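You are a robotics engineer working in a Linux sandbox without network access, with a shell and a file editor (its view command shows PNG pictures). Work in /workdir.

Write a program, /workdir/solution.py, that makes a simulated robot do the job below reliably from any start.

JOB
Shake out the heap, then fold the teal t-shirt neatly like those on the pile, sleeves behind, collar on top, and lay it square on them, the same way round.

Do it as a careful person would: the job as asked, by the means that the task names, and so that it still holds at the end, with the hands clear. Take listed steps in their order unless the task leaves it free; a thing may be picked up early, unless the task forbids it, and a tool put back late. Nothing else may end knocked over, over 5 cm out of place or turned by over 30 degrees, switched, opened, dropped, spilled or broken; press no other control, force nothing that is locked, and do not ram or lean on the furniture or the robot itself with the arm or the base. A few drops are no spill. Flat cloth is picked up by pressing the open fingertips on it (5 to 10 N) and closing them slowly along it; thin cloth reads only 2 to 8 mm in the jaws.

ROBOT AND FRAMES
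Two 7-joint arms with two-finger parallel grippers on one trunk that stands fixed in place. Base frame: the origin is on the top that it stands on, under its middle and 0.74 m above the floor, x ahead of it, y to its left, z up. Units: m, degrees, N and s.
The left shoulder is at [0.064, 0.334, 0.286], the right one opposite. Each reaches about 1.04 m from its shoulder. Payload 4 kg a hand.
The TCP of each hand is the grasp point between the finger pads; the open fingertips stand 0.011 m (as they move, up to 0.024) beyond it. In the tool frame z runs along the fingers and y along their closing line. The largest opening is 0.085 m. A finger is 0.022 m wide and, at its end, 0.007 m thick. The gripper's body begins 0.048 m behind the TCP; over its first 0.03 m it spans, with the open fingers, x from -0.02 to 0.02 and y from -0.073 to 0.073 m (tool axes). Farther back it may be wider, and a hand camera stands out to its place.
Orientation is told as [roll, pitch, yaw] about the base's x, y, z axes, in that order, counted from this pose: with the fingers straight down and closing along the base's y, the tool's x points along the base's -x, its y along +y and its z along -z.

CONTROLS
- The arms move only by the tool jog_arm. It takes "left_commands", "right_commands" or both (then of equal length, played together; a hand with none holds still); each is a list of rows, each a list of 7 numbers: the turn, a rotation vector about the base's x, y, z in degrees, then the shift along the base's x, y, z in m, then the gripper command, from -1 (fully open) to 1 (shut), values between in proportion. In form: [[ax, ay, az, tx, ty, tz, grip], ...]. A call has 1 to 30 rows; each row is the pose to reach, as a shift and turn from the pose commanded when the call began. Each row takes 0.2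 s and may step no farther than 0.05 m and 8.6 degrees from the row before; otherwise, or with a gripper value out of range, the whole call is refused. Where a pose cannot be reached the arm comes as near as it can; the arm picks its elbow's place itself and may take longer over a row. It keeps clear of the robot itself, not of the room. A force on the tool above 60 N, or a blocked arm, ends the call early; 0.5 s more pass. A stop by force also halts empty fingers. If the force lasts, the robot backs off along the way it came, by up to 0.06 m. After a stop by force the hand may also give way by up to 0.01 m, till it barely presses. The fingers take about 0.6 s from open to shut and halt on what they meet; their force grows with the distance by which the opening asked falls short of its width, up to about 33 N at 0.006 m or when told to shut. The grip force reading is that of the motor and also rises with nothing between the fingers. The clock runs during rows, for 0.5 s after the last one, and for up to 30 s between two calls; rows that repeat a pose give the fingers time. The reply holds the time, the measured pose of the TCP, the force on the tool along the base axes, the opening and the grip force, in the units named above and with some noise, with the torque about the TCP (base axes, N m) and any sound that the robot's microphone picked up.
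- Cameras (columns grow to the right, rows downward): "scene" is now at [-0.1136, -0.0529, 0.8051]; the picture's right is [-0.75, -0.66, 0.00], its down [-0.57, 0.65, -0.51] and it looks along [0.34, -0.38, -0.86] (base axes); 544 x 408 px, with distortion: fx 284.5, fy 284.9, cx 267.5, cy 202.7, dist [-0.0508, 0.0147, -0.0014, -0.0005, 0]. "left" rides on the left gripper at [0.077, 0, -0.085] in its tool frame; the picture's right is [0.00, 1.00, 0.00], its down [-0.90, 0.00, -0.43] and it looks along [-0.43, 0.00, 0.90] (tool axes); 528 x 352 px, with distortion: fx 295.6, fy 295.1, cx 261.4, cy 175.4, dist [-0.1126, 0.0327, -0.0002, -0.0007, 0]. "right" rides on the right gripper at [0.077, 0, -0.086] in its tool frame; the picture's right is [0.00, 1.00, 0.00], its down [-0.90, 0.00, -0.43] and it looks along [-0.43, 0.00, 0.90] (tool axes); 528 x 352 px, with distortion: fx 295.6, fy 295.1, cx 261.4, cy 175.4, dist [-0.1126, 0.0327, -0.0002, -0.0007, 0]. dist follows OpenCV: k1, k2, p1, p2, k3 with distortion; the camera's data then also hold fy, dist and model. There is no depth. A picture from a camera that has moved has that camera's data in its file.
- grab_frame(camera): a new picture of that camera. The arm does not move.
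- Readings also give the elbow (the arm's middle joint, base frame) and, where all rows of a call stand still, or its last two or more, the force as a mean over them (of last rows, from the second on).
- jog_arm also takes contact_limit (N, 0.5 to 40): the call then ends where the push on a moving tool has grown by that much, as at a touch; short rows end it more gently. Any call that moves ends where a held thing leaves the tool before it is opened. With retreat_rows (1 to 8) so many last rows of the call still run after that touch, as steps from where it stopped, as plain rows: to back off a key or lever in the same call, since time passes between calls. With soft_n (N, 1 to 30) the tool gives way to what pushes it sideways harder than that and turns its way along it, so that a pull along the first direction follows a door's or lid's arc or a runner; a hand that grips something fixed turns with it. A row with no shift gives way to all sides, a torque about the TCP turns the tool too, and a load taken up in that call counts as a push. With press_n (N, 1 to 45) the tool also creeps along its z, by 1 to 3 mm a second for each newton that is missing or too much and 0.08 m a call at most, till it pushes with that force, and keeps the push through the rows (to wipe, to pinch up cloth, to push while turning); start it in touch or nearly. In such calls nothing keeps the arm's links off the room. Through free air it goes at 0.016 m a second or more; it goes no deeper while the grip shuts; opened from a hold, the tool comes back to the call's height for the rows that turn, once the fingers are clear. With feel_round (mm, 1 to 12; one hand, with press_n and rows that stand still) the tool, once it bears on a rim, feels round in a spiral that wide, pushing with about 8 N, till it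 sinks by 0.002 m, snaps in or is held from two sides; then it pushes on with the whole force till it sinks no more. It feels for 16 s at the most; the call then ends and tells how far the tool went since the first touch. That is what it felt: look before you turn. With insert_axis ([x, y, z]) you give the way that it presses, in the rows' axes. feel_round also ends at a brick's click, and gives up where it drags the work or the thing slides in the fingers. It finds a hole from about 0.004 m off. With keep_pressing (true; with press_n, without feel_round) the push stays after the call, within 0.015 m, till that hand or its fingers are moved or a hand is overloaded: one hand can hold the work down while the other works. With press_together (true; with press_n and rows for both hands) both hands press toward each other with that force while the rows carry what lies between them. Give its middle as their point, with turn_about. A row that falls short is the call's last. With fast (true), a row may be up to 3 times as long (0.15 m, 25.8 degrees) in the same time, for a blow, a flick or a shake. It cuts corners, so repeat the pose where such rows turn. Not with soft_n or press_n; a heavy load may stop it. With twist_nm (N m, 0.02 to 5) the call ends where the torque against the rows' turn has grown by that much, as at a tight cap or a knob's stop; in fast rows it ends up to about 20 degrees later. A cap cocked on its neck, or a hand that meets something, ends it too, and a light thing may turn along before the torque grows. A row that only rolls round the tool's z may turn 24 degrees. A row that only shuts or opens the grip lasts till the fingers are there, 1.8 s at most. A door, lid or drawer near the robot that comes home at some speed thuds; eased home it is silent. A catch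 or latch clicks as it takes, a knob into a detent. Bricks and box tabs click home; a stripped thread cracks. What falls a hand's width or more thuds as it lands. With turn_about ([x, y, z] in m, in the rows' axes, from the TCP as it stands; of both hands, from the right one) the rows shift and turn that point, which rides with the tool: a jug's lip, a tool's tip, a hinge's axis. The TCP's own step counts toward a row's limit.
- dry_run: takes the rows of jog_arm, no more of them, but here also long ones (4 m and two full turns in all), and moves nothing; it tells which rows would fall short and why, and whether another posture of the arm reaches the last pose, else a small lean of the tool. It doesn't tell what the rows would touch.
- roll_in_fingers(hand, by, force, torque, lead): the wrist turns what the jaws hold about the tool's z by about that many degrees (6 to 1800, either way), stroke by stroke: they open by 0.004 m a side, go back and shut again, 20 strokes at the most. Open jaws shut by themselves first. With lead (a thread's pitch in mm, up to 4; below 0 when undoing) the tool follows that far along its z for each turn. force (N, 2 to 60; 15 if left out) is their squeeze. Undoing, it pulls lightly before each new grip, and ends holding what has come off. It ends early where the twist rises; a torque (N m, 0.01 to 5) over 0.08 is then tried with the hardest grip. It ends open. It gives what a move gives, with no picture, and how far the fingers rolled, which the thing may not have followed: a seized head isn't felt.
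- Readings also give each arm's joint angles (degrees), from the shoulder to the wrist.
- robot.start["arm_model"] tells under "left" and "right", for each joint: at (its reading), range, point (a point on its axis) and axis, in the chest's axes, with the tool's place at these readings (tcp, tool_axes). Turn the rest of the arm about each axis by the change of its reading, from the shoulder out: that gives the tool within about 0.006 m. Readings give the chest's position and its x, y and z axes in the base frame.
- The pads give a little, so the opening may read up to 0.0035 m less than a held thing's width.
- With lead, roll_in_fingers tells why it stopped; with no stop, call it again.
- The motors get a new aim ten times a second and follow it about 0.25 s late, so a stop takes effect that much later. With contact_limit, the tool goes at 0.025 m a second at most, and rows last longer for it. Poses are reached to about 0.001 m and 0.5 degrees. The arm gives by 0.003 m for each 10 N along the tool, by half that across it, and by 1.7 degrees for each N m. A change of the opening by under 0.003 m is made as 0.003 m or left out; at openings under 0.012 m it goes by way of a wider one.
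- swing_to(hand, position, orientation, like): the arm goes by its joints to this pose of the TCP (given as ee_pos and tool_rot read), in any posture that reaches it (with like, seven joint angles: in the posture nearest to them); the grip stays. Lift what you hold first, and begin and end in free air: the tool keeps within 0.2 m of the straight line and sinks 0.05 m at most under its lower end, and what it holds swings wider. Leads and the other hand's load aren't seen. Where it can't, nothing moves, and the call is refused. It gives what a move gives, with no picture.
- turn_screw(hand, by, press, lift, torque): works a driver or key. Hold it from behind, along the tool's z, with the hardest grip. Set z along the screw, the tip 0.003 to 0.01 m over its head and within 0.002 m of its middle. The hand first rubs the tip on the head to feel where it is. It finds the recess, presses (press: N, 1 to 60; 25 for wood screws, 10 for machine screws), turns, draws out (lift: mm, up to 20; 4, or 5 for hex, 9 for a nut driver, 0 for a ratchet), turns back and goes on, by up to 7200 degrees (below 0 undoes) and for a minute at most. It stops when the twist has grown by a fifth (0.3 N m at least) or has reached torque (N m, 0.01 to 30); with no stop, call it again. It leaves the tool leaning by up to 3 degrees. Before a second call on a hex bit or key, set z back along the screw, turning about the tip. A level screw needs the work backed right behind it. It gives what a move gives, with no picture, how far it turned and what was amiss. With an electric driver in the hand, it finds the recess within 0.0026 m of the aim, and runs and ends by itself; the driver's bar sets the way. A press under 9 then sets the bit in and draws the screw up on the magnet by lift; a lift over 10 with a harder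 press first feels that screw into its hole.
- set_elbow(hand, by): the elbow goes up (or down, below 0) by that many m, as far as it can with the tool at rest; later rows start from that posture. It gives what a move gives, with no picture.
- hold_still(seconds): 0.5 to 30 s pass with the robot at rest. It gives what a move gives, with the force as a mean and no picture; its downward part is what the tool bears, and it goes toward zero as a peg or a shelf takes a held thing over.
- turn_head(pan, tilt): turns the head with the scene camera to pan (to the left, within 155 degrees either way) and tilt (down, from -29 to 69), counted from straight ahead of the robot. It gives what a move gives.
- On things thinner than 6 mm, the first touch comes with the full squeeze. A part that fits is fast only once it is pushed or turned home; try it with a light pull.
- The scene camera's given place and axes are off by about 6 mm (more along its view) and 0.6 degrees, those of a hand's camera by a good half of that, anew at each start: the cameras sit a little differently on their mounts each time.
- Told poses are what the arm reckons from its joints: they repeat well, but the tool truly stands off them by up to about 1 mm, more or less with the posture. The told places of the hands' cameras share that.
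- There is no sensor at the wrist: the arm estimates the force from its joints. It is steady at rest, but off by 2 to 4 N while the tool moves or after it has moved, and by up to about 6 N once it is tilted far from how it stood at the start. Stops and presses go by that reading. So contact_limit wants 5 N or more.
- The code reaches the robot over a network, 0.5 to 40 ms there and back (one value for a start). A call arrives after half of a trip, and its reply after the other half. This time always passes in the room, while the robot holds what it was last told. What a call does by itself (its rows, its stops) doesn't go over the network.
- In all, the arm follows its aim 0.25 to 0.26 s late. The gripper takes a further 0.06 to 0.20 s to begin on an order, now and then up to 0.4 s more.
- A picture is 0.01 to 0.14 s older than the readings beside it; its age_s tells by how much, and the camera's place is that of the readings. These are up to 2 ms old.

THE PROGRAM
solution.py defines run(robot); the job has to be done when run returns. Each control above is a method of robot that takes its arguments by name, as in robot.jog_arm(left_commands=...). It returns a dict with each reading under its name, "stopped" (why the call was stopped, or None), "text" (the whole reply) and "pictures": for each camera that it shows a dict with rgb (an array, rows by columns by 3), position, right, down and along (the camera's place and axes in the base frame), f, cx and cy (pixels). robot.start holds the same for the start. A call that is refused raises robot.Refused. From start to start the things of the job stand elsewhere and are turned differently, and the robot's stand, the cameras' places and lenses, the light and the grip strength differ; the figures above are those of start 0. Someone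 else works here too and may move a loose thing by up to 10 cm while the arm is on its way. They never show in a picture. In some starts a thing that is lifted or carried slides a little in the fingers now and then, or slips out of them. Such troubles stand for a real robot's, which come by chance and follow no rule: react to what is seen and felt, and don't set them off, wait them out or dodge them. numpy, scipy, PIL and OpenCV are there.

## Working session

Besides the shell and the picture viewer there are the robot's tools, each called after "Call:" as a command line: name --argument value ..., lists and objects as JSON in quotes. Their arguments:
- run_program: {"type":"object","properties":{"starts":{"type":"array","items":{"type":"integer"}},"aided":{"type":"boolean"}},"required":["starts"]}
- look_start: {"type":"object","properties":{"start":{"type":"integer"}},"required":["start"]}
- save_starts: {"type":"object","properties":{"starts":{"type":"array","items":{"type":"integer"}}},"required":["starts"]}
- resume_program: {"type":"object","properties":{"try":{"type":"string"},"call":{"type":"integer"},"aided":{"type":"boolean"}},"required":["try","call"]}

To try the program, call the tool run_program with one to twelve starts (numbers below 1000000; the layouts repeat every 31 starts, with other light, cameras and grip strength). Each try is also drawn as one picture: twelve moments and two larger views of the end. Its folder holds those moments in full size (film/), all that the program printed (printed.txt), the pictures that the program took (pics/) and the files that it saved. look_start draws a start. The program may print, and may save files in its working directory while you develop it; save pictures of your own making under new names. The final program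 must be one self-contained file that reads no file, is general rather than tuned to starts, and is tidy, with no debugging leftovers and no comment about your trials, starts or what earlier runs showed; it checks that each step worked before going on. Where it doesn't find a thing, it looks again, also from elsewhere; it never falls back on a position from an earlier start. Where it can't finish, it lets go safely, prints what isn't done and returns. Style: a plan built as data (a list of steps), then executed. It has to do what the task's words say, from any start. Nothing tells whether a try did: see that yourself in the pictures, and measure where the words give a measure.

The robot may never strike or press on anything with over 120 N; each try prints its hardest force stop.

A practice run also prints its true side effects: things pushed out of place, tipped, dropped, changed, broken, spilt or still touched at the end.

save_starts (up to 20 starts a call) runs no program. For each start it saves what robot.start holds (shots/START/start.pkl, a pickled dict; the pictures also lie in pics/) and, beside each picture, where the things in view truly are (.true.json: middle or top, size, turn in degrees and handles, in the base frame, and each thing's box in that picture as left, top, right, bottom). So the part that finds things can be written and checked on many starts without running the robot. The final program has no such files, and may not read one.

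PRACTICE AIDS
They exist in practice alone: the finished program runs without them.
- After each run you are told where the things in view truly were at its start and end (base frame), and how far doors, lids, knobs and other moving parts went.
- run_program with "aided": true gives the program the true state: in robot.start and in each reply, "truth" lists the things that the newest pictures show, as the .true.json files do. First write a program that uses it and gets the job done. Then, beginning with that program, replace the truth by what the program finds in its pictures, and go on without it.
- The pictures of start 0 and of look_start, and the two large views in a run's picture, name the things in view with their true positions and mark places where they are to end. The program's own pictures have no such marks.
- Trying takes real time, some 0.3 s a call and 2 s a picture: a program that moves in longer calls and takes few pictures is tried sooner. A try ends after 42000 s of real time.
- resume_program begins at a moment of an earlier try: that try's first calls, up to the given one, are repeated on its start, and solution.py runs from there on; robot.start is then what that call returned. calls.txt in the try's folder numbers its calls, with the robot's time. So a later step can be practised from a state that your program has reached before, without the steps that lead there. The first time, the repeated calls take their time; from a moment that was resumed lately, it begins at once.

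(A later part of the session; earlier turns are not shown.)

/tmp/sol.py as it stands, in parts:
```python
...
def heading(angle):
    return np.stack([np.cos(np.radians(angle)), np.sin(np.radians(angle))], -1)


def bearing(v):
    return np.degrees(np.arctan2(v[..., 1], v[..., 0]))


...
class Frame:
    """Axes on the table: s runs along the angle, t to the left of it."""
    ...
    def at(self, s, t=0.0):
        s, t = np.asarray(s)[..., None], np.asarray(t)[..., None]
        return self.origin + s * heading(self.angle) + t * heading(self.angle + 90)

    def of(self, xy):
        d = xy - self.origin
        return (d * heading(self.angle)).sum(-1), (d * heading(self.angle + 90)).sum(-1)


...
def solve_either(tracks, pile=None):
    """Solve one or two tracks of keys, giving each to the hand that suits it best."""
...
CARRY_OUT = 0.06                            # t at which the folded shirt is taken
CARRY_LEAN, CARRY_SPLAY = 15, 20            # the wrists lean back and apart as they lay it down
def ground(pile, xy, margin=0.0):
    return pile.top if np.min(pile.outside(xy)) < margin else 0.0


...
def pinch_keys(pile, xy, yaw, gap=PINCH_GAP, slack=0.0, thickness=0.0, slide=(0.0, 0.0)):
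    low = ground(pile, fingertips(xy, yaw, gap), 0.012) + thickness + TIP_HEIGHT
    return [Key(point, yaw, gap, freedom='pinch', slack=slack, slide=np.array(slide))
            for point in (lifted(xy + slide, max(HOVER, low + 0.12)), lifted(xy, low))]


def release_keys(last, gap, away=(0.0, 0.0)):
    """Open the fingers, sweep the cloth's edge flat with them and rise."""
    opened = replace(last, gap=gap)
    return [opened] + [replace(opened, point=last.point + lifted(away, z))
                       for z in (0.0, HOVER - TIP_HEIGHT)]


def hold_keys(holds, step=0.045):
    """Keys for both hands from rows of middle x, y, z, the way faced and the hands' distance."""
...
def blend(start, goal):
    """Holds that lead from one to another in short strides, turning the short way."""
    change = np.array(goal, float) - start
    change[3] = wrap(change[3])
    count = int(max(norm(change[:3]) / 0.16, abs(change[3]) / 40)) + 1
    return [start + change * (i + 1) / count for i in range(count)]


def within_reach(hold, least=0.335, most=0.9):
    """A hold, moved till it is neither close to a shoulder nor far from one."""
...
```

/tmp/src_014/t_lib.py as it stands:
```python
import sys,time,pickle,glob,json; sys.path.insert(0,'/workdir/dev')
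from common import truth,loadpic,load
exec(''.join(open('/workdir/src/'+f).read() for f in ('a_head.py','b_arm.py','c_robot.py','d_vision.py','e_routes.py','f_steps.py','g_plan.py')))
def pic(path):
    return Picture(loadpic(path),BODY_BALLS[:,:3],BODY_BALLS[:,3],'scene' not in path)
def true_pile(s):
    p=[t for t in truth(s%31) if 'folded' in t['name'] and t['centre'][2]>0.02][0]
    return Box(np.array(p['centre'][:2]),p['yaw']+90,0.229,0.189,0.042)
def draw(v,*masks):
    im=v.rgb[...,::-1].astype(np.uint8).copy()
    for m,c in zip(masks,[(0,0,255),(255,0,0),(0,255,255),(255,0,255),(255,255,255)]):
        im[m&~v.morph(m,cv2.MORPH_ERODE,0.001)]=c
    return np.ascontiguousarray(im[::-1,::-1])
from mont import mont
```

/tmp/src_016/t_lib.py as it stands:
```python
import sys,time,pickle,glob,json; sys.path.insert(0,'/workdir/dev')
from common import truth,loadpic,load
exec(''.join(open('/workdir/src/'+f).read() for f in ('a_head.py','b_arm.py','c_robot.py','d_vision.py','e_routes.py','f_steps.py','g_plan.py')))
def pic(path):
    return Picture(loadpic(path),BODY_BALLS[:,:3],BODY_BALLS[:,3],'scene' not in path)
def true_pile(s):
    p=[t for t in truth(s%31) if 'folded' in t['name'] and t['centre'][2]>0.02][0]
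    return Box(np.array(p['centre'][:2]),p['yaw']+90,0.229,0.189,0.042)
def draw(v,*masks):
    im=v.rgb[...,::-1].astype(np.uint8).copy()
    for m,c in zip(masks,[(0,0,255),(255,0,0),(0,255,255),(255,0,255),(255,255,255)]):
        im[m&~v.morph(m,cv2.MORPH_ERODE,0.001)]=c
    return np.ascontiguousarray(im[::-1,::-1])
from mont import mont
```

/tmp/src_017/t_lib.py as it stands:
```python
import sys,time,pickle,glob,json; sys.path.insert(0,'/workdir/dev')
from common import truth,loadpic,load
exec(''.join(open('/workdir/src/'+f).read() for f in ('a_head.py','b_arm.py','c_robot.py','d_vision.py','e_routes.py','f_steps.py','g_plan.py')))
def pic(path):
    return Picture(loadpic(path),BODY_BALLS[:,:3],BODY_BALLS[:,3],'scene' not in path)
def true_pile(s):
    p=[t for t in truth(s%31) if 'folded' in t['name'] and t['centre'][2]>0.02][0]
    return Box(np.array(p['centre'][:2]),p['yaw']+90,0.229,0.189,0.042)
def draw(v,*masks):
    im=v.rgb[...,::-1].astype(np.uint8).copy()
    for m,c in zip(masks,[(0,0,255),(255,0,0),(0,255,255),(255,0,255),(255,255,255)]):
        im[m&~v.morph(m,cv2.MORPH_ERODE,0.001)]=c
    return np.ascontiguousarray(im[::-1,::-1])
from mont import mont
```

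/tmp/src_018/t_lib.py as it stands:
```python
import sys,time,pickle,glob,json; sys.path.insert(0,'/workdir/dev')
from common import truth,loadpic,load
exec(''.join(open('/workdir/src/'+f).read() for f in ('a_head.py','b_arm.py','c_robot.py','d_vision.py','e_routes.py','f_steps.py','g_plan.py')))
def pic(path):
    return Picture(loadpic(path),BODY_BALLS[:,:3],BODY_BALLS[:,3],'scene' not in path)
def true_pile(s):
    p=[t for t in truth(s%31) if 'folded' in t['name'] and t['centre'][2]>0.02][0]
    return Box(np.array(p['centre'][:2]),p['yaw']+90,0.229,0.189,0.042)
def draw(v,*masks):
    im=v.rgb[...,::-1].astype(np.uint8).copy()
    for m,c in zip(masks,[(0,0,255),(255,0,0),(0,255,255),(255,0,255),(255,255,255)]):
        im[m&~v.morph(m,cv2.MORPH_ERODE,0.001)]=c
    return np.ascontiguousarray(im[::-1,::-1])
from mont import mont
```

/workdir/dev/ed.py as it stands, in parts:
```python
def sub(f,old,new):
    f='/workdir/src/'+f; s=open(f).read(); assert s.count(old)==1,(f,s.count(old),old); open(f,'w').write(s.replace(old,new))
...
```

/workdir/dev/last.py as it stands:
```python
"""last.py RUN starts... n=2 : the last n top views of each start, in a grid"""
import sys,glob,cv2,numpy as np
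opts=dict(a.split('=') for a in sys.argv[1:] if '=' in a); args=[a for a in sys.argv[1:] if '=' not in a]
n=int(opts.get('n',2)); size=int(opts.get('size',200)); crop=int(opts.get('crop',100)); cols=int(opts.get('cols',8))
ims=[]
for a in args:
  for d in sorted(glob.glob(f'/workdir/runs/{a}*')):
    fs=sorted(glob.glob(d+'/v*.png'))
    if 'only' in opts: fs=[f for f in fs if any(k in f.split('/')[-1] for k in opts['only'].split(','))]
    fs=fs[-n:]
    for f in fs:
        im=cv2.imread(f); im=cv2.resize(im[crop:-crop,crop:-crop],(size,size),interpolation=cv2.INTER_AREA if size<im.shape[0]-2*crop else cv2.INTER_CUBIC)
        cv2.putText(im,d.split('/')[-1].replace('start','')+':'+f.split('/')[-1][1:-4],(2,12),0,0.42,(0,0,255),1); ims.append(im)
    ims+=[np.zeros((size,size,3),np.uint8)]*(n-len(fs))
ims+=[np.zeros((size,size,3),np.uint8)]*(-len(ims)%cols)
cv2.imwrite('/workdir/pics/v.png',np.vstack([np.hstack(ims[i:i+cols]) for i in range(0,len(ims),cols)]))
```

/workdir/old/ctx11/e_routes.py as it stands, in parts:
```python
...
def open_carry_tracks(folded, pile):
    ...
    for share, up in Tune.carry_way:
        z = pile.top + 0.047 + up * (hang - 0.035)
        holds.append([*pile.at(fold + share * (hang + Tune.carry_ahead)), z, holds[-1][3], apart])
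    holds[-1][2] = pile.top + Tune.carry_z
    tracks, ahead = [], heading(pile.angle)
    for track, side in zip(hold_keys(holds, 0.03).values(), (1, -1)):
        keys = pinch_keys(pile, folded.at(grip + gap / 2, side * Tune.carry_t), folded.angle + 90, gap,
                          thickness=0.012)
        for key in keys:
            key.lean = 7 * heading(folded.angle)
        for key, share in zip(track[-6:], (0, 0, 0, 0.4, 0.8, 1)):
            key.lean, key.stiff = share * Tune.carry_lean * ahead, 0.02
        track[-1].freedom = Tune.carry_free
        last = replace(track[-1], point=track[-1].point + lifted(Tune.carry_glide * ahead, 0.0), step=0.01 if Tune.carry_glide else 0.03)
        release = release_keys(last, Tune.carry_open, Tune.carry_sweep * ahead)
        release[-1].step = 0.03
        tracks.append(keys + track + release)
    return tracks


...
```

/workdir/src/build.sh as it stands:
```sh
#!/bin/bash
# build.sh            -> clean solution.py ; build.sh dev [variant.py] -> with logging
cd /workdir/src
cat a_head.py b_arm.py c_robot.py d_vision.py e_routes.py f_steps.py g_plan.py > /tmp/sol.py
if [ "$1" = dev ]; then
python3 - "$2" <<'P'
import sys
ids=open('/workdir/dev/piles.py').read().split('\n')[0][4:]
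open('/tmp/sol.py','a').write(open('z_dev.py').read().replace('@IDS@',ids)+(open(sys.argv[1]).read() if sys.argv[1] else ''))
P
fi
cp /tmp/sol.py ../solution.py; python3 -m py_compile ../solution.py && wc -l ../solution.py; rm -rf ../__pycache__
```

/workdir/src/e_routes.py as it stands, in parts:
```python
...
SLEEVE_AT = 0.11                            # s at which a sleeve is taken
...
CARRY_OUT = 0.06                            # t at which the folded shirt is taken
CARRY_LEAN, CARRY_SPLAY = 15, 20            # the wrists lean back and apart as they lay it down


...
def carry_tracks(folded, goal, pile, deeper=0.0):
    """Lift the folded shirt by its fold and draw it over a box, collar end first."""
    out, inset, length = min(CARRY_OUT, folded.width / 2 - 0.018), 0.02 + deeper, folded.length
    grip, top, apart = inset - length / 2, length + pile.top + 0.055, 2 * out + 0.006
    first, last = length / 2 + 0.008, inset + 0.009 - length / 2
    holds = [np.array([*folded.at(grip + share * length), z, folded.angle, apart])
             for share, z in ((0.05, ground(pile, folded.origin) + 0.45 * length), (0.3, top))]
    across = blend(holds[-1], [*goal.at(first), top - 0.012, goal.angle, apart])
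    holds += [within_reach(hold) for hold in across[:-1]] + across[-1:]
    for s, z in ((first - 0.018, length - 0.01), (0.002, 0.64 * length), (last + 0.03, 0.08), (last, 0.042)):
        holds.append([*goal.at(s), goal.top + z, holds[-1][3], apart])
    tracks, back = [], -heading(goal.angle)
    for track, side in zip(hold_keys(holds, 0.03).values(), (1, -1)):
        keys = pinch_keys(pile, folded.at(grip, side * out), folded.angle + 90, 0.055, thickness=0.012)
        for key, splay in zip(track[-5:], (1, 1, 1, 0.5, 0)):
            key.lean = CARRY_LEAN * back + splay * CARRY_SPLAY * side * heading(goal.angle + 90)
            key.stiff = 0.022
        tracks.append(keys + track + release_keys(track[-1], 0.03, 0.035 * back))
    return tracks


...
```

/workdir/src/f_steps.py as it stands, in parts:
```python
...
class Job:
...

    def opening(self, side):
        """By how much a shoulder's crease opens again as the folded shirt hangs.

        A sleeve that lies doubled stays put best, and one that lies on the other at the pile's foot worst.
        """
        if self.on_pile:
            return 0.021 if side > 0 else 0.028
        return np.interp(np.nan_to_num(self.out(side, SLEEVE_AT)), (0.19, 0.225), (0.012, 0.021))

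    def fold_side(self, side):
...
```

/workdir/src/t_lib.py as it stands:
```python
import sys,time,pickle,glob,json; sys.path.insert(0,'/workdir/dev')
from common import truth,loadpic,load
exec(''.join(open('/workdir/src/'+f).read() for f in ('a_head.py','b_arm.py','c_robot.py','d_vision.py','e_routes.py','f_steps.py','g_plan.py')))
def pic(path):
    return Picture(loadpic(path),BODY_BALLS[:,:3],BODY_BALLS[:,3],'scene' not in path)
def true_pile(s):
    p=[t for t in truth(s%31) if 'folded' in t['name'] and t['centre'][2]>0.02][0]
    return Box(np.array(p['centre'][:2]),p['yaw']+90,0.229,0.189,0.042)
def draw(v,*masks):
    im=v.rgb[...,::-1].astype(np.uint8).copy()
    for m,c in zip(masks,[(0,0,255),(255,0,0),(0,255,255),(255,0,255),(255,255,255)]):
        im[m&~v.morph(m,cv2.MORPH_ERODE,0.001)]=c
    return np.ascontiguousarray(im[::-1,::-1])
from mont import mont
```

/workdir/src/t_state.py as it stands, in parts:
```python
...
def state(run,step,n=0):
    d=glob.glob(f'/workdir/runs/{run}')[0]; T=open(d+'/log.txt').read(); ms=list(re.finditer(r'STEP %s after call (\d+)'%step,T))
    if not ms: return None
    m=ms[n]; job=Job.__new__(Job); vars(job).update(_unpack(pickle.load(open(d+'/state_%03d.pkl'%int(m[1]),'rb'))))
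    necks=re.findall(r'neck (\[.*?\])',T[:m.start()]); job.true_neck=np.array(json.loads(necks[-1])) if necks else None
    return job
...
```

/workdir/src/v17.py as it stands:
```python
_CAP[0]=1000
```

```bash
cd /workdir/src; export PYTHONPATH=.:../dev:$PYTHONPATH; cat > /tmp/land.py <<'P'
from t_state import *
import t_lib
def carry2(folded, goal, pile, LEAN, first, dz, tilt, deeper=0.0):
    out, inset, length = min(CARRY_OUT, folded.width / 2 - 0.018), 0.02 + deeper, folded.length
    grip, top, apart = inset - length / 2, length + pile.top + dz, 2 * out + 0.006
    last = inset + 0.009 - length / 2
    holds = [np.array([*folded.at(grip + share * length), z, folded.angle, apart])
             for share, z in ((0.05, ground(pile, folded.origin) + 0.45 * length), (0.3, top))]
    across = blend(holds[-1], [*goal.at(first), top - 0.012, goal.angle, apart])
    holds += [within_reach(hold) for hold in across[:-1]] + across[-1:]
    for s, z in ((first - 0.012, length - 0.01), (0.002, 0.64 * length), (last + 0.03, 0.08), (last, 0.042)):
        holds.append([*goal.at(s), goal.top + z, holds[-1][3], apart])
    tracks, back = [], -heading(goal.angle)
    for track, side in zip(hold_keys(holds, 0.03).values(), (1, -1)):
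        keys = pinch_keys(pile, folded.at(grip, side * out), folded.angle + 90, 0.055, thickness=0.012)
        for k in keys: k.lean=-tilt*heading(folded.angle)
        for key, splay, ln in zip(track[-5:], (1, 1, 1, 0.5, 0),LEAN):
            key.lean = ln * back + splay * CARRY_SPLAY * side * heading(goal.angle + 90)
            key.stiff = 0.022
        tracks.append(keys + track + release_keys(track[-1], 0.03, 0.035 * back))
    return tracks
for r in ('033_start534','033_start540','033_start547','033_start554','029_start377','029_start372','029_start391','030_start431','029_start386'):
    j=state(r,'stack'); print(r,int(r[-3:])%31)
    for V in (([15]*5,0.125,0.055,0),([15]*5,0.085,0.035,9),([30,30,25,20,15],0.08,0.035,9)):
        ro=solve_either(carry2(j.folded,j.pile,j.pile,*V),j.pile); L,R=ro.poses['left'],ro.poses['right']
        if j.folded.of(L[1,:2])[1]<0: L,R=R,L
        s=''
        for i in range(1,len(L)-3):
            a=bearing(L[i,:2]-R[i,:2])-90; f=Frame(np.zeros(2),a); l,q=f.of(L[i,4:]),f.of(R[i,4:])
            s+='|%3.0f%3.0f %3.0f%3.0f'%(-l[0],-q[0],l[1],-q[1])
        print('  %5.1f'%ro.cost,s)
P
OMP_NUM_THREADS=1 python3 /tmp/land.py
```

```text
033_start534 7
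   14.5 | -0  0  12 24|  0 -0  11 22|  0 -0  22 22| 16  0  16 22| 22-16   0 16| 45  7   8 19| 45 17   7 19| 31 31   4 36| 23 31   2 41| 15 31  -1 32
   14.6 |  9  9  12 24|  0 -0  11 22|  0 -0  22 22| 16  0  16 22| 30  0  18 11| 45 25   6 26| 45 25   6 26| 31 31   4 36| 23 31   2 41| 15 31  -1 32
   13.4 |  9  9  12 24|  0 -0  11 22|-16 -0  16 22| -0  0  22 22| 16  0  16 22| 45 31   7 30| 45 31   7 30| 33 33  12 28| 20 34   9 27| 15 31  -1 32
033_start540 13
   18.1 | -3  0  12 24| -3  0  11 22|-19 16  11 16| -6 16  21 16| 11 -0  19 22| 34  0   9 22| 52  5  -7 35| 52  5  -7 35| 40  4   0 35| 34  2   2 25| 25 -0  -4 30
   18.6 |  6  9  12 24| -3  0  11 22|-19 16  11 16| -6 16  21 16| 11 -0  19 22| 34 -0   9 22| 52  5  -7 35| 52  5  -7 35| 40  4   0 35| 34  2   2 25| 25 -0  -4 30
   17.8 |  6  9  12 24| -3  0  11 22|-19  0  11 22| -6 -0  21 22| 11 -0  19 22| 34 -0   9 22| 55 19   2 34| 55 19   2 34| 50 14   1 34| 39  7   3 25| 25 -0  -4 30
033_start547 20
   13.2 |  0 -0  12 24|  0  0  11 22|-16  0  16 22| -0  0  22 22| 16-16  16 16| 47  9  26 11| 47  9  26 11| 26 26  20 20| 15 29   9 27| 15 31  -1 32
   14.3 |  9  9  18 18|  0  0  22 22|  0  0  22 22| -0  0  22 22| 16-16  16 16| 35  8  23 12| 35  8  23 12| 25 16  21 19| 29 15  27  9| 31 15  32 -1
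   12.9 |  9  9  12 24|  0  0  11 22|-16  0  16 22| -0  0  22 22| 16  0  16 22| 40 31  21 19| 40 31  21 19| 25 32  19 29| 20 34   9 27| 15 31  -1 32
033_start554 27
   14.5 | -0  0  12 24|  0 -0  11 22| -0  0  22 22| 16 -0  16 22| 16  0  16 22| 35 -0  -0 22| 45 18   7 30| 45 18   7 30| 30 16   6 30| 23 16   3 32| 15 15   0 35
   13.3 |  9  9  18 18|  0 -0  22 22| -0  8  35  8| 17  0  30 11| 30  0  18 11| 45 10   8 27| 45 10   8 27| 30  9   7 27| 25  8  11 17| 29  8  18  7
   12.6 |  9  9  12 24|  0 -0  11 22| -0  0  22 22| 16  0  16 22| 22-16   0 16| 45 24   8 26| 45 24   8 26| 40 26   6 30| 28 21   3 32| 15 15   0 35
029_start377 5
   17.4 |  0  6  12 23| -0  6  11 21| -0  6  22 21| 16  6  16 21| 35  6   0 21| 42  8 -19 38| 42  8 -19 38| 33  7  -7 39| 31  6  -3 29| 23  8  -7 33
   17.0 |  9 15  12 23| -0  6  11 21| -0  6  22 21| 16  6  16 21| 35  6   0 21| 42  8 -19 38| 42  8 -19 38| 33  7  -7 39| 31  6  -3 29| 23  8  -7 33
   16.1 |  9 15  12 23| -0  6  11 21| -0  6  22 21| 16  6  16 21| 35  6   0 21| 48 22  -6 37| 48 22  -6 37| 43 17  -7 38| 36 11  -3 28| 23  8  -7 33
029_start372 0
   13.2 | -0  0   0 30| -0  0   0 35|  8  0   8 35|  8 18   8 30|  8 18   8 30| 16 29  19 37| 16 29  19 37| 16 29  19 37| 15 29   9 27| 15 31  -1 32
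   12.2 |  9  9   6 24|  8  0   8 22| 16  0  16 22| 16  0  16 22|  8  0   8 35| 15 22  20 28| 15 22  20 28| 15 15  20 31| 15 15  10 32| 15 15   0 35
   11.9 |  9  9   6 24|  8  0   8 22| 16  0  16 22| 16  0  16 22| -0  0  11 22| 20 29  19 32| 20 29  19 32| 25 25  20 31| 20 20  10 32| 15 15   0 35
029_start391 19
   20.3 |  0  5  12 17|  8  6   8 21| 16  6  16 21| 16  6  16 21| 16  6  16 21| -0 35   0 35| 16 62   7 16|  9 61  11 17| 16 35  19 17| 16 24  21 16| 15 18  22 11
   15.1 |  9  4  18 17| 16 -6  16 21| 18 -3  30 11| -0  5  22 10| -8 11   8 19|  9 47  11 17|  9 47  11 17|  6 33  20 12|  8 25  17 14|  0 20  16 11
   15.5 |  9  9  12 18| 16 -0  16 22| 16 -0  16 22| -0  0  22 22| -8 17   8 30| 11 59  18 12| 11 59  18 12| 16 45  19 25| 20 34   9 27| 15 31  -1 32
030_start431 28
   16.9 |  3  0  12 24| 10 -0   5 35| 10  0   6 35| 10  0   6 35|  3 18  11 30|  3 17  11 30| 17 48  18 25| 17 48  18 25| 16 36  19 22| 15 29   9 27| 15 31  -1 32
   15.9 |  9  9  18 18| 16 -0  16 22| 30  0  18 11| 17  0  30 11| -0  0  22 22| -8 17   8 30|  8 41  11 42|  8 41  11 42|  6 28  20 38|  8 14  18 32|  7 15   8 22
   14.9 |  9  9  18 18| 16 -0  16 22| 30  0  18 11| 17  0  30 11| -0  0  22 22| -8 17   8 30| 23 43  11 39| 23 43  11 39| 25 32  19 29| 20 20  21 21| 15 15  22 11
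029_start386 14
   10.3 | -0 -0   6 -0|  0 -0  11 -0| -0  8   0  8| -0  8   0  8| -0 16   0 16| 16 29  19 37| 15 22  20 28|  7  7  28 28|  7  7  18 18|  7  7   8  8
   10.4 |  9  9   6 -0|  0 -0  11 -0| -0  8   0  8| -0  8   0  8| -0 16   0 16| 15 15  20 31| 15 15  20 31| 15  8  20 28|  7  7  18 18|  7  7   8  8
    9.7 |  9  9  18 18|  0 -0  22 22|  0 -0  22 22|  0 -0  22 22| 30 30  31 31| 30 30  31 31| 25 25  31 31| 20 20  21 21| 15 15  22 11
```

```bash
cd /workdir/src; export PYTHONPATH=.:../dev:$PYTHONPATH; cat ../dev/ed.py; python3 - <<'P'
from ed import *
sub('e_routes.py','''CARRY_LEAN, CARRY_SPLAY = 15, 20            # the wrists lean back and apart as they lay it down
''','''CARRY_SCOOP = 9                             # the wrists lean back to get one finger under its fold
LANDING_LEANS = (30, 20), (30, 20), (25, 20), (20, 10), (15, 0)     # back and apart, as they lay it down
''')
sub('e_routes.py','''    grip, top, apart = inset - length / 2, length + pile.top + 0.055, 2 * out + 0.006
    first, last = length / 2 + 0.008, inset + 0.009 - length / 2''','''    grip, top, apart = inset - length / 2, length + pile.top + 0.035, 2 * out + 0.006
    first, last = length / 2 - 0.035, inset + 0.009 - length / 2''')
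sub('e_routes.py','(first - 0.018, length - 0.01)','(first - 0.012, length - 0.01)')
sub('e_routes.py','''        for key, splay in zip(track[-5:], (1, 1, 1, 0.5, 0)):
            key.lean = CARRY_LEAN * back + splay * CARRY_SPLAY * side * heading(goal.angle + 90)
            key.stiff = 0.022
''','''        for key in keys:
            key.lean = -CARRY_SCOOP * heading(folded.angle)
        for key, (lean, splay) in zip(track[-5:], LANDING_LEANS):
            key.lean, key.stiff = lean * back + splay * side * heading(goal.angle + 90), 0.022
''')
sub('f_steps.py','''    def opening(self, side):
        """By how much a shoulder's crease opens again as the folded shirt hangs.

        A sleeve that lies doubled stays put best, and one that lies on the other at the pile's foot worst.
        """
        if self.on_pile:
            return 0.021 if side > 0 else 0.028
        return np.interp(np.nan_to_num(self.out(side, SLEEVE_AT)), (0.19, 0.225), (0.012, 0.021))
''','''    def opening(self, side):
        """By how much a shoulder's crease opens again as the folded shirt hangs."""
        if self.on_pile:
            return 0.021 if side > 0 else 0.028
        return np.interp(np.nan_to_num(self.out(side, SLEEVE_AT)), (0.19, 0.225), (0.016, 0.021))
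''')
P
./build.sh dev v17.py; OMP_NUM_THREADS=1 OPENBLAS_NUM_THREADS=1 timeout 550 python3 t_mock.py 0 1 3 5 8 13 14 15 16 19 21 27 28 29 30 2>&1 | tail -30 | cut -c1-200
```

```text
def sub(f,old,new):
    f='/workdir/src/'+f; s=open(f).read(); assert s.count(old)==1,(f,s.count(old),old); open(f,'w').write(s.replace(old,new))
def between(f,a,b,new):
    f='/workdir/src/'+f; s=open(f).read(); i=s.index(a); j=s.index(b,i) if b else len(s); open(f,'w').write(s[:i]+new+s[j:])
2027 ../solution.py
0 t 401.6 routes 0.0 10.7 6.2 1.6 1.2 26.5 0.0 17.3 0.0 
      MOCK strain l,r,crowd ([13.6, 0.0, 0.1], 0, 1, 'half', 'span 0.73 bend 84 twist 107 rad 0.71 body 0.017 own 0.615 low 0.178') 
      MOCK strain l,r,crowd ([13.6, 0.0, 0.1], 0, 1, 'half', 'span 0.73 bend 84 twist 107 rad 0.71 body 0.017 own 0.615 low 0.178') 
      MOCK strain l,r,crowd ([10.1, 0.0, 0.1], 0, 4, 'half', 'span 0.72 bend 81 twist 107 rad 0.71 body 0.017 own 0.615 low 0.161')
1 t 328.6 routes 0.0 10.3 4.1 1.0 0.5 10.5 10.4
3 t 360.9 routes 0.0 11.6 7.9 0.2 0.5 15.1 11.5
5 t 411.3 routes 0.0 3.6 3.3 4.0 2.3 15.5 15.8 
      MOCK strain l,r,crowd ([0.0, 0.0, 6.6], 3, 4, 'left side', 'span 0.60 bend 60 twist -51 rad 0.59 body 0.031 own 0.464 low 0.102') 
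      MOCK strain l,r,crowd ([0.2, 4.8, 0.6], 1, 2, 'half', 'span 0.26 bend 17 twist -108 rad 0.26 body 0.039 own 0.170 low 0.058') 
      MOCK strain l,r,crowd ([0.2, 4.8, 0.6], 0, 4, 'half', 'span 0.26 bend 17 twist -108 rad 0.26 body 0.039 own 0.170 low 0.058')
8 t 389.4 routes 0.0 1.3 4.4 6.1 3.1 10.3 13.8
13 t 401.5 routes 0.0 1.4 3.6 3.1 2.1 8.8 15.7
14 t 366.1 routes 0.0 5.3 4.7 10.6 3.2 7.1 9.8
15 t 437.8 routes 0.3 8.9 6.6 0.8 0.5 12.7 0.0 15.7 0.0
16 t 347.9 routes 0.0 12.2 4.6 0.4 0.3 10.3 8.6 
      MOCK strain l,r,crowd ([0.4, 9.0, 0.0], 1, 15, 'shake', 'span 0.37 bend 31 twist -33 rad 0.36 body 0.008 own 0.237 low 0.092')
19 t 375.1 routes 1.2 1.9 8.4 2.5 0.8 10.8 15.4
21 t 366.1 routes 0.0 10.1 4.6 0.9 3.1 11.3 11.3
27 t 415.4 routes 0.0 2.4 4.8 5.5 2.9 9.5 12.8
28 t 426.6 routes 0.0 13.0 6.1 0.6 0.4 12.8 0.0 15.2 0.0
29 t 414.3 routes 0.5 3.1 8.4 1.2 0.5 20.6 0.0 13.7 0.0
30 t 385.2 routes 0.0 11.9 8.1 1.3 0.6 8.9 11.2
```

```bash
cd /workdir; for r in 028_start341 029_start372; do grep -h "lays" runs/$r/log.txt | cut -c1-300; grep -A3 "STEP half" runs/$r/log.txt | grep route; done; grep lays /tmp/mock/0/log.txt | cut -c1-300
```

```text
  89.0   249    lays {True: ([0.207, 0.097], -51.809, True, 0.43, 85.244), False: ([0.541, -0.328], 128.191, False, 0.43, 29.726), 'shaken': ([0.264, -0.138], 48.191, True, 0.29, 11.471)} place [0.242, -0.563]
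 293.4  1930    route 28.7 r at [0.465, -0.327] yaw 399 lean 12/12 l at [0.56, -0.263] yaw 429 lean 30/35
  93.1   298    lays {True: ([0.114, -0.004], -22.097, True, 0.43, 65.932), False: ([0.626, -0.239], 157.903, False, 0.43, 24.476), 'shaken': ([0.265, -0.166], 47.903, True, 0.29, 16.053)} place [0.402, -0.439]
 279.1  2028    route 12.9 r at [0.558, -0.266] yaw 265 lean 0/35 l at [0.6, -0.16] yaw 430 lean 18/24
  72.1    38    lays {True: ([0.124, -0.021], -22.063, True, 0.43, 72.198), False: ([0.541, -0.329], 127.937, False, 0.43, 24.8), 'shaken': ([0.262, -0.166], 47.937, True, 0.29, 11.533)} place [0.36, -0.471]
```

Call:
run_program --starts '[563,571,585,570,566,565,586,577,587,559,562,579]'

```text
start 563: the program ran to its end; ended at 395 s after 141 calls; force stops 0; side effects: none; picture: runs/034_start563/film.png
truly, at the start (base frame, m): teal t-shirt middle [0.587, 0.054, 0.031], its own corners (two of the hem, then the upper outer ends) [[0.573, 0.131, 0.001], [0.589, 0.06, 0.002], [0.491, -0.006, 0.001], [0.657, 0.115, 0.001]], the middle of its top edge [0.571, -0.033, 0.005], 21% lying open; folded teal t-shirt middle [0.596, -0.239, 0.031], turned 180.0 degrees; folded teal t-shirt middle [0.587, -0.238, 0.01], turned 177.0 degrees
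truly, at the end (base frame, m): teal t-shirt middle [0.616, -0.225, 0.056], its own corners (two of the hem, then the upper outer ends) [[0.646, -0.267, 0.046], [0.578, -0.288, 0.05], [0.654, -0.263, 0.05], [0.641, -0.295, 0.051]], the middle of its top edge [0.598, -0.354, 0.042], 29% lying open; folded teal t-shirt middle [0.596, -0.239, 0.031], turned 180.0 degrees; folded teal t-shirt middle [0.587, -0.238, 0.01], turned 177.0 degrees

start 571: the program ran to its end; ended at 385 s after 139 calls; force stops 0; side effects: none; picture: runs/034_start571/film.png
truly, at the start (base frame, m): teal t-shirt middle [0.509, 0.074, 0.031], its own corners (two of the hem, then the upper outer ends) [[0.5, 0.152, 0.001], [0.511, 0.08, 0.002], [0.409, 0.02, 0.001], [0.583, 0.13, 0.001]], the middle of its top edge [0.488, -0.011, 0.005], 20% lying open; folded teal t-shirt middle [0.578, -0.238, 0.031], turned -179.0 degrees; folded teal t-shirt middle [0.57, -0.237, 0.01], turned 178.0 degrees
truly, at the end (base frame, m): teal t-shirt middle [0.582, -0.216, 0.057], its own corners (two of the hem, then the upper outer ends) [[0.631, -0.284, 0.046], [0.548, -0.284, 0.048], [0.62, -0.251, 0.049], [0.597, -0.275, 0.055]], the middle of its top edge [0.569, -0.336, 0.044], 29% lying open; folded teal t-shirt middle [0.578, -0.238, 0.031], turned -179.0 degrees; folded teal t-shirt middle [0.569, -0.237, 0.01], turned 178.0 degrees

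start 585: the program ran to its end; ended at 409 s after 151 calls; force stops 0; side effects: none; picture: runs/034_start585/film.png
truly, at the start (base frame, m): teal t-shirt middle [0.618, 0.065, 0.031], its own corners (two of the hem, then the upper outer ends) [[0.608, 0.142, 0.001], [0.62, 0.07, 0.002], [0.519, 0.01, 0.001], [0.692, 0.122, 0.001]], the middle of its top edge [0.597, -0.021, 0.005], 20% lying open; folded teal t-shirt middle [0.538, -0.21, 0.031], turned -172.0 degrees; folded teal t-shirt middle [0.535, -0.212, 0.01], turned -175.0 degrees
truly, at the end (base frame, m): teal t-shirt middle [0.533, -0.201, 0.056], its own corners (two of the hem, then the upper outer ends) [[0.567, -0.275, 0.048], [0.48, -0.27, 0.047], [0.545, -0.261, 0.051], [0.515, -0.261, 0.057]], the middle of its top edge [0.559, -0.311, 0.043], 29% lying open; folded teal t-shirt middle [0.538, -0.21, 0.031], turned -172.0 degrees; folded teal t-shirt middle [0.535, -0.212, 0.01], turned -175.0 degrees

start 570: the program ran to its end; ended at 844 s after 326 calls; force stops 0; side effects: none; picture: runs/034_start570/film.png
truly, at the start (base frame, m): teal t-shirt middle [0.617, 0.063, 0.031], its own corners (two of the hem, then the upper outer ends) [[0.614, 0.141, 0.001], [0.62, 0.068, 0.002], [0.513, 0.017, 0.001], [0.695, 0.113, 0.001]], the middle of its top edge [0.589, -0.021, 0.005], 21% lying open; folded teal t-shirt middle [0.519, -0.213, 0.031], turned -177.0 degrees; folded teal t-shirt middle [0.511, -0.213, 0.01], turned -180.0 degrees
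truly, at the end (base frame, m): teal t-shirt middle [0.533, -0.198, 0.06], its own corners (two of the hem, then the upper outer ends) [[0.546, -0.233, 0.047], [0.507, -0.271, 0.043], [0.569, -0.212, 0.058], [0.588, -0.242, 0.057]], the middle of its top edge [0.533, -0.303, 0.043], 26% lying open; folded teal t-shirt middle [0.518, -0.213, 0.031], turned -177.0 degrees; folded teal t-shirt middle [0.511, -0.213, 0.01], turned -180.0 degrees

start 566: the program ran to its end; ended at 383 s after 139 calls; force stops 0; side effects: none; picture: runs/034_start566/film.png
truly, at the start (base frame, m): teal t-shirt middle [0.497, 0.089, 0.031], its own corners (two of the hem, then the upper outer ends) [[0.483, 0.166, 0.001], [0.499, 0.095, 0.002], [0.401, 0.029, 0.001], [0.567, 0.15, 0.001]], the middle of its top edge [0.481, 0.002, 0.005], 20% lying open; folded teal t-shirt middle [0.472, -0.235, 0.031], turned 179.0 degrees; folded teal t-shirt middle [0.462, -0.233, 0.01], turned 176.0 degrees
truly, at the end (base frame, m): teal t-shirt middle [0.476, -0.212, 0.055], its own corners (two of the hem, then the upper outer ends) [[0.509, -0.29, 0.044], [0.419, -0.27, 0.047], [0.482, -0.226, 0.046], [0.478, -0.294, 0.05]], the middle of its top edge [0.454, -0.334, 0.043], 30% lying open; folded teal t-shirt middle [0.472, -0.235, 0.031], turned 179.0 degrees; folded teal t-shirt middle [0.462, -0.233, 0.01], turned 176.0 degrees

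start 565: the program ran to its end; ended at 377 s after 138 calls; force stops 0; side effects: none; picture: runs/034_start565/film.png
truly, at the start (base frame, m): teal t-shirt middle [0.506, 0.031, 0.031], its own corners (two of the hem, then the upper outer ends) [[0.491, 0.107, 0.001], [0.508, 0.037, 0.002], [0.411, -0.031, 0.001], [0.575, 0.093, 0.001]], the middle of its top edge [0.492, -0.056, 0.005], 20% lying open; folded teal t-shirt middle [0.476, -0.238, 0.031], turned -174.0 degrees; folded teal t-shirt middle [0.471, -0.24, 0.01], turned -177.0 degrees
truly, at the end (base frame, m): teal t-shirt middle [0.471, -0.216, 0.056], its own corners (two of the hem, then the upper outer ends) [[0.512, -0.27, 0.046], [0.45, -0.284, 0.046], [0.512, -0.234, 0.061], [0.454, -0.284, 0.059]], the middle of its top edge [0.469, -0.337, 0.043], 28% lying open; folded teal t-shirt middle [0.476, -0.238, 0.031], turned -174.0 degrees; folded teal t-shirt middle [0.471, -0.24, 0.01], turned -177.0 degrees

start 586: the program ran to its end; ended at 414 s after 146 calls; force stops 0; side effects: none; picture: runs/034_start586/film.png
truly, at the start (base frame, m): teal t-shirt middle [0.52, -0.374, 0.031], its own corners (two of the hem, then the upper outer ends) [[0.541, -0.299, 0.001], [0.524, -0.37, 0.002], [0.407, -0.385, 0.001], [0.61, -0.351, 0.001]], the middle of its top edge [0.467, -0.444, 0.005], 21% lying open; folded teal t-shirt middle [0.286, -0.557, 0.031], turned 138.0 degrees; folded teal t-shirt middle [0.281, -0.553, 0.01], turned 136.0 degrees
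truly, at the end (base frame, m): teal t-shirt middle [0.299, -0.544, 0.057], its own corners (two of the hem, then the upper outer ends) [[0.285, -0.63, 0.046], [0.251, -0.573, 0.051], [0.295, -0.57, 0.046], [0.228, -0.553, 0.061]], the middle of its top edge [0.231, -0.623, 0.043], 27% lying open; folded teal t-shirt middle [0.297, -0.561, 0.031], turned 143.0 degrees; folded teal t-shirt middle [0.293, -0.561, 0.01], turned 141.0 degrees

start 577: the program ran to its end; ended at 623 s after 236 calls; force stops 0; side effects: none; picture: runs/034_start577/film.png
truly, at the start (base frame, m): teal t-shirt middle [0.424, -0.28, 0.031], its own corners (two of the hem, then the upper outer ends) [[0.483, -0.229, 0.001], [0.429, -0.279, 0.002], [0.323, -0.228, 0.001], [0.512, -0.309, 0.001]], the middle of its top edge [0.341, -0.31, 0.005], 20% lying open; folded teal t-shirt middle [0.223, -0.47, 0.031], turned 131.0 degrees; folded teal t-shirt middle [0.216, -0.46, 0.01], turned 128.0 degrees
truly, at the end (base frame, m): teal t-shirt middle [0.234, -0.466, 0.058], its own corners (two of the hem, then the upper outer ends) [[0.203, -0.513, 0.049], [0.144, -0.478, 0.05], [0.206, -0.479, 0.059], [0.223, -0.512, 0.056]], the middle of its top edge [0.149, -0.505, 0.043], 26% lying open; folded teal t-shirt middle [0.223, -0.47, 0.031], turned 131.0 degrees; folded teal t-shirt middle [0.216, -0.46, 0.01], turned 128.0 degrees

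start 587: the program ran to its end; ended at 439 s after 154 calls; force stops 0; side effects: none; picture: runs/034_start587/film.png
truly, at the start (base frame, m): teal t-shirt middle [0.423, -0.352, 0.031], its own corners (two of the hem, then the upper outer ends) [[0.486, -0.305, 0.001], [0.429, -0.351, 0.002], [0.327, -0.293, 0.001], [0.509, -0.387, 0.001]], the middle of its top edge [0.339, -0.376, 0.005], 21% lying open; folded teal t-shirt middle [0.217, -0.526, 0.031], turned 137.0 degrees; folded teal t-shirt middle [0.212, -0.52, 0.01], turned 134.0 degrees
truly, at the end (base frame, m): teal t-shirt middle [0.238, -0.517, 0.057], its own corners (two of the hem, then the upper outer ends) [[0.219, -0.579, 0.054], [0.18, -0.539, 0.049], [0.255, -0.579, 0.051], [0.215, -0.538, 0.059]], the middle of its top edge [0.168, -0.59, 0.044], 27% lying open; folded teal t-shirt middle [0.226, -0.526, 0.031], turned 142.0 degrees; folded teal t-shirt middle [0.222, -0.527, 0.01], turned 140.0 degrees

start 559: the program ran to its end; ended at 398 s after 144 calls; force stops 0; side effects: none; picture: runs/034_start559/film.png
truly, at the start (base frame, m): teal t-shirt middle [0.184, 0.133, 0.031], its own corners (two of the hem, then the upper outer ends) [[0.118, 0.176, 0.001], [0.181, 0.139, 0.002], [0.162, 0.022, 0.001], [0.188, 0.226, 0.001]], the middle of its top edge [0.236, 0.062, 0.005], 20% lying open; folded teal t-shirt middle [0.358, -0.109, 0.031], turned -137.0 degrees; folded teal t-shirt middle [0.35, -0.116, 0.01], turned -140.0 degrees
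truly, at the end (base frame, m): teal t-shirt middle [0.334, -0.103, 0.055], its own corners (two of the hem, then the upper outer ends) [[0.393, -0.147, 0.048], [0.352, -0.205, 0.049], [0.34, -0.139, 0.047], [0.357, -0.151, 0.059]], the middle of its top edge [0.422, -0.182, 0.044], 30% lying open

start 562: the program ran to its end; ended at 378 s after 142 calls; force stops 0; side effects: none; picture: runs/034_start562/film.png
truly, at the start (base frame, m): teal t-shirt middle [0.252, 0.08, 0.031], its own corners (two of the hem, then the upper outer ends) [[0.186, 0.121, 0.001], [0.249, 0.086, 0.002], [0.232, -0.031, 0.001], [0.254, 0.173, 0.001]], the middle of its top edge [0.306, 0.011, 0.005], 21% lying open; folded teal t-shirt middle [0.4, -0.13, 0.031], turned -128.0 degrees; folded teal t-shirt middle [0.399, -0.134, 0.01], turned -131.0 degrees
truly, at the end (base frame, m): teal t-shirt middle [0.387, -0.119, 0.057], its own corners (two of the hem, then the upper outer ends) [[0.434, -0.147, 0.05], [0.415, -0.163, 0.05], [0.357, -0.191, 0.051], [0.398, -0.139, 0.057]], the middle of its top edge [0.476, -0.205, 0.043], 28% lying open

start 579: the program ran to its end; ended at 370 s after 136 calls; force stops 0; side effects: none; picture: runs/034_start579/film.png
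truly, at the start (base frame, m): teal t-shirt middle [0.167, 0.1, 0.031], its own corners (two of the hem, then the upper outer ends) [[0.094, 0.129, 0.001], [0.163, 0.105, 0.002], [0.168, -0.013, 0.001], [0.152, 0.192, 0.001]], the middle of its top edge [0.232, 0.041, 0.005], 21% lying open; folded teal t-shirt middle [0.397, -0.119, 0.031], turned -124.0 degrees; folded teal t-shirt middle [0.397, -0.122, 0.01], turned -127.0 degrees
truly, at the end (base frame, m): teal t-shirt middle [0.388, -0.111, 0.059], its own corners (two of the hem, then the upper outer ends) [[0.444, -0.15, 0.051], [0.435, -0.148, 0.045], [0.382, -0.155, 0.059], [0.384, -0.151, 0.08]], the middle of its top edge [0.492, -0.149, 0.044], 26% lying open
```

```bash
cd /workdir; for d in runs/034_*; do echo "== $d L$(( ${d##*start} % 31 ))"; grep -E "RESULT|TROUBLE" $d/log.txt | cut -c1-130; done; cd src; export PYTHONPATH=.:../dev:$PYTHONPATH; python3 ../dev/flare4.py '034_*' 2>/dev/null; OMP_NUM_THREADS=1 python3 ../dev/flare5.py '034_*' 2>&1 | cut -c1-150; cd ../dev; python3 last.py 034 n=1 only=check size=340 crop=115 cols=4
```

```text
== runs/034_start559 L1
 382.4  2561    RESULT (0.024, -0.009, 0.006, -1.0, 0.215)
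== runs/034_start562 L4
 364.6  2263    RESULT (0.009, 0.008, 0.002, -6.0, 0.123)
== runs/034_start563 L5
 382.2  2637    RESULT (0.023, 0.013, 0.004, 0.0, 0.127)
== runs/034_start565 L7
 364.3  2486    RESULT (0.012, -0.004, -0.008, 0.0, 0.111)
== runs/034_start566 L8
 370.2  2445    RESULT (0.019, -0.006, -0.001, -7.0, 0.147)
== runs/034_start570 L12
 337.6  1818 TROUBLE it hasn't come out the size of those on the pile -> unfold l w0.0853 g0 z0.396 F[1.2, 0.3, 0.3] r w0.0853 g0 
 476.5  2815 TROUBLE the shirt doesn't lie flat -> shake l w0.0853 g0 z0.456 F[1.2, -0.8, 0.6] r w0.0304 g0 z0.176 F[0.5, -0.7, -0
 578.4  3174 TROUBLE the shirt doesn't lie flat -> shake l w0.0848 g0 z0.456 F[-0.9, -1.9, -1.6] r w0.0304 g0 z0.270 F[-0.1, -0.6,
 830.9  4161    RESULT (0.019, -0.001, 0.006, 0.0, 0.136)
== runs/034_start571 L13
 373.4  2526    RESULT (0.017, -0.012, -0.01, -4.0, 0.164)
== runs/034_start577 L19
 322.7  2121 TROUBLE it hasn't come out the size of those on the pile -> unfold l w0.0220 g0 z0.270 F[0.2, -0.3, -0.4] r w0.0853 g
 608.2  3458    RESULT (0.002, 0.014, -0.002, -6.0, 0.139)
== runs/034_start579 L21
 356.2  2536    RESULT (0.008, 0.002, 0.012, 7.0, 0.117)
== runs/034_start585 L27
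 315.9  1681 TROUBLE the left hand caught no cloth -> None l w0.0000 g20 z0.028 F[0.3, 2.6, 7.4] r w0.0044 g26 z0.028 F[1.7, 0.0, 
 397.6  2547    RESULT (0.016, -0.0, 0.006, 3.0, 0.135)
== runs/034_start586 L28
 383.9  2508    RESULT (0.008, 0.013, -0.004, 0.0, 0.109)
== runs/034_start587 L29
 400.9  2625    RESULT (0.01, 0.014, -0.004, -2.0, 0.131)
B 034_559 L 1 [ nan  nan  nan 172.] [190. 189. 193. 195.] [192. 204. 210. 210.]
B 034_562 L 4 [ nan  nan  nan 162.] [165. 168. 180. 172.] [178. 175. 178. 185.]
F 034_563 L 5 [155. 156. 165. 161.] [167. 169. 171. 171.] [180. 192. 202. 204.]
F 034_565 L 7 [150. 148. 154. 152.] [167. 171. 174. 172.] [170. 178. 188. 191.]
F 034_566 L 8 [165. 160. 149. 155.] [181. 180. 187. 184.] [182. 188. 200. 204.]
F 034_570 L12 [156. 151. 166. 152.] [160. 168. 176. 171.] [180. 188. 198. 200.]
F 034_571 L13 [154. 150. 152. 148.] [164. 170. 175. 176.] [166. 188. 200. 204.]
K 034_577 L19 [154. 154. 152. 151.] [163. 166. 167. 165.] [160. 167. 180. 180.]
B 034_579 L21 [ nan  nan  nan 159.] [161. 162. 168. 168.] [162. 168. 176. 182.]
F 034_585 L27 [160. 156. 152. 154.] [166. 172. 173. 164.] [173. 185. 198. 210.]
K 034_586 L28 [154. 150. 148. 152.] [166. 169. 169. 163.] [164. 170. 178. 184.]
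K 034_587 L29 [154. 146. 148. 138.] [171. 175. 178. 173.] [170. 176. 178. 176.]
B 3 [ nan  nan  nan 162. 165. 168. 180. 172. 178. 175. 178. 185.] [nan nan nan  6. 13. 12. 10. 12. 12. 15. 16. 13.]
F 6 [156. 154. 153. 153. 167. 171. 175. 172. 176. 188. 199. 204.] [5. 4. 7. 4. 6. 4. 5. 6. 6. 4. 4. 6.]
K 3 [154. 150. 148. 151. 166. 169. 169. 165. 164. 170. 178. 180.] [0. 3. 2. 6. 3. 4. 4. 4. 4. 3. 1. 3.]
B 034_559 L 1   oo turn   -2 pinch   0   6 dsplay  28  14 back  -22  -52 w  8.0  6.4 | flare   1  15
B 034_562 L 4   oi turn   -2 pinch  24   6 dsplay   7  14 back  -30  -19 w  8.5  8.0 | flare  13  13
F 034_563 L 5   oi turn -112 pinch  12  23 dsplay -22  16 back  -47  -19 w  7.2  6.7 | flare  13  33
F 034_565 L 7   oi turn -101 pinch  12  24 dsplay  -8   7 back  -46  -30 w  8.0  8.0 | flare   3  19
F 034_566 L 8   oi turn -114 pinch  12  18 dsplay  -8  10 back  -46  -22 w  7.3  8.5 | flare   2  20
F 034_570 L12   oi turn  -88 pinch  12  24 dsplay  -8   4 back  -46  -22 w  6.3  7.1 | flare  20  28
F 034_571 L13   oi turn -118 pinch  12  23 dsplay -16   6 back  -55  -25 w  6.7  8.0 | flare   3  28
K 034_577 L19 X oi turn   74 pinch   6  23 dsplay  14 -12 back  -19  -64 w  7.2  6.1 | flare  -3  15
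B 034_579 L21   oi turn    1 pinch  24   6 dsplay   7  14 back  -30  -19 w  7.7  6.4 | flare   1  14
F 034_585 L27   oi turn -110 pinch  18  18 dsplay -14  10 back  -46  -22 w  7.1  8.8 | flare   6  46
K 034_586 L28 X oi turn   52 pinch  12  24 dsplay   8  -4 back  -30  -52 w  7.6  7.1 | flare  -2  21
K 034_587 L29 X oi turn  105 pinch   5  24 dsplay  12  -4 back  -19  -52 w  8.3  6.7 | flare  -1   3
Z [-1.6  -0.27  1.   14.74] [ 0.63  0.53  4.28 73.45] [7.0726102]
```

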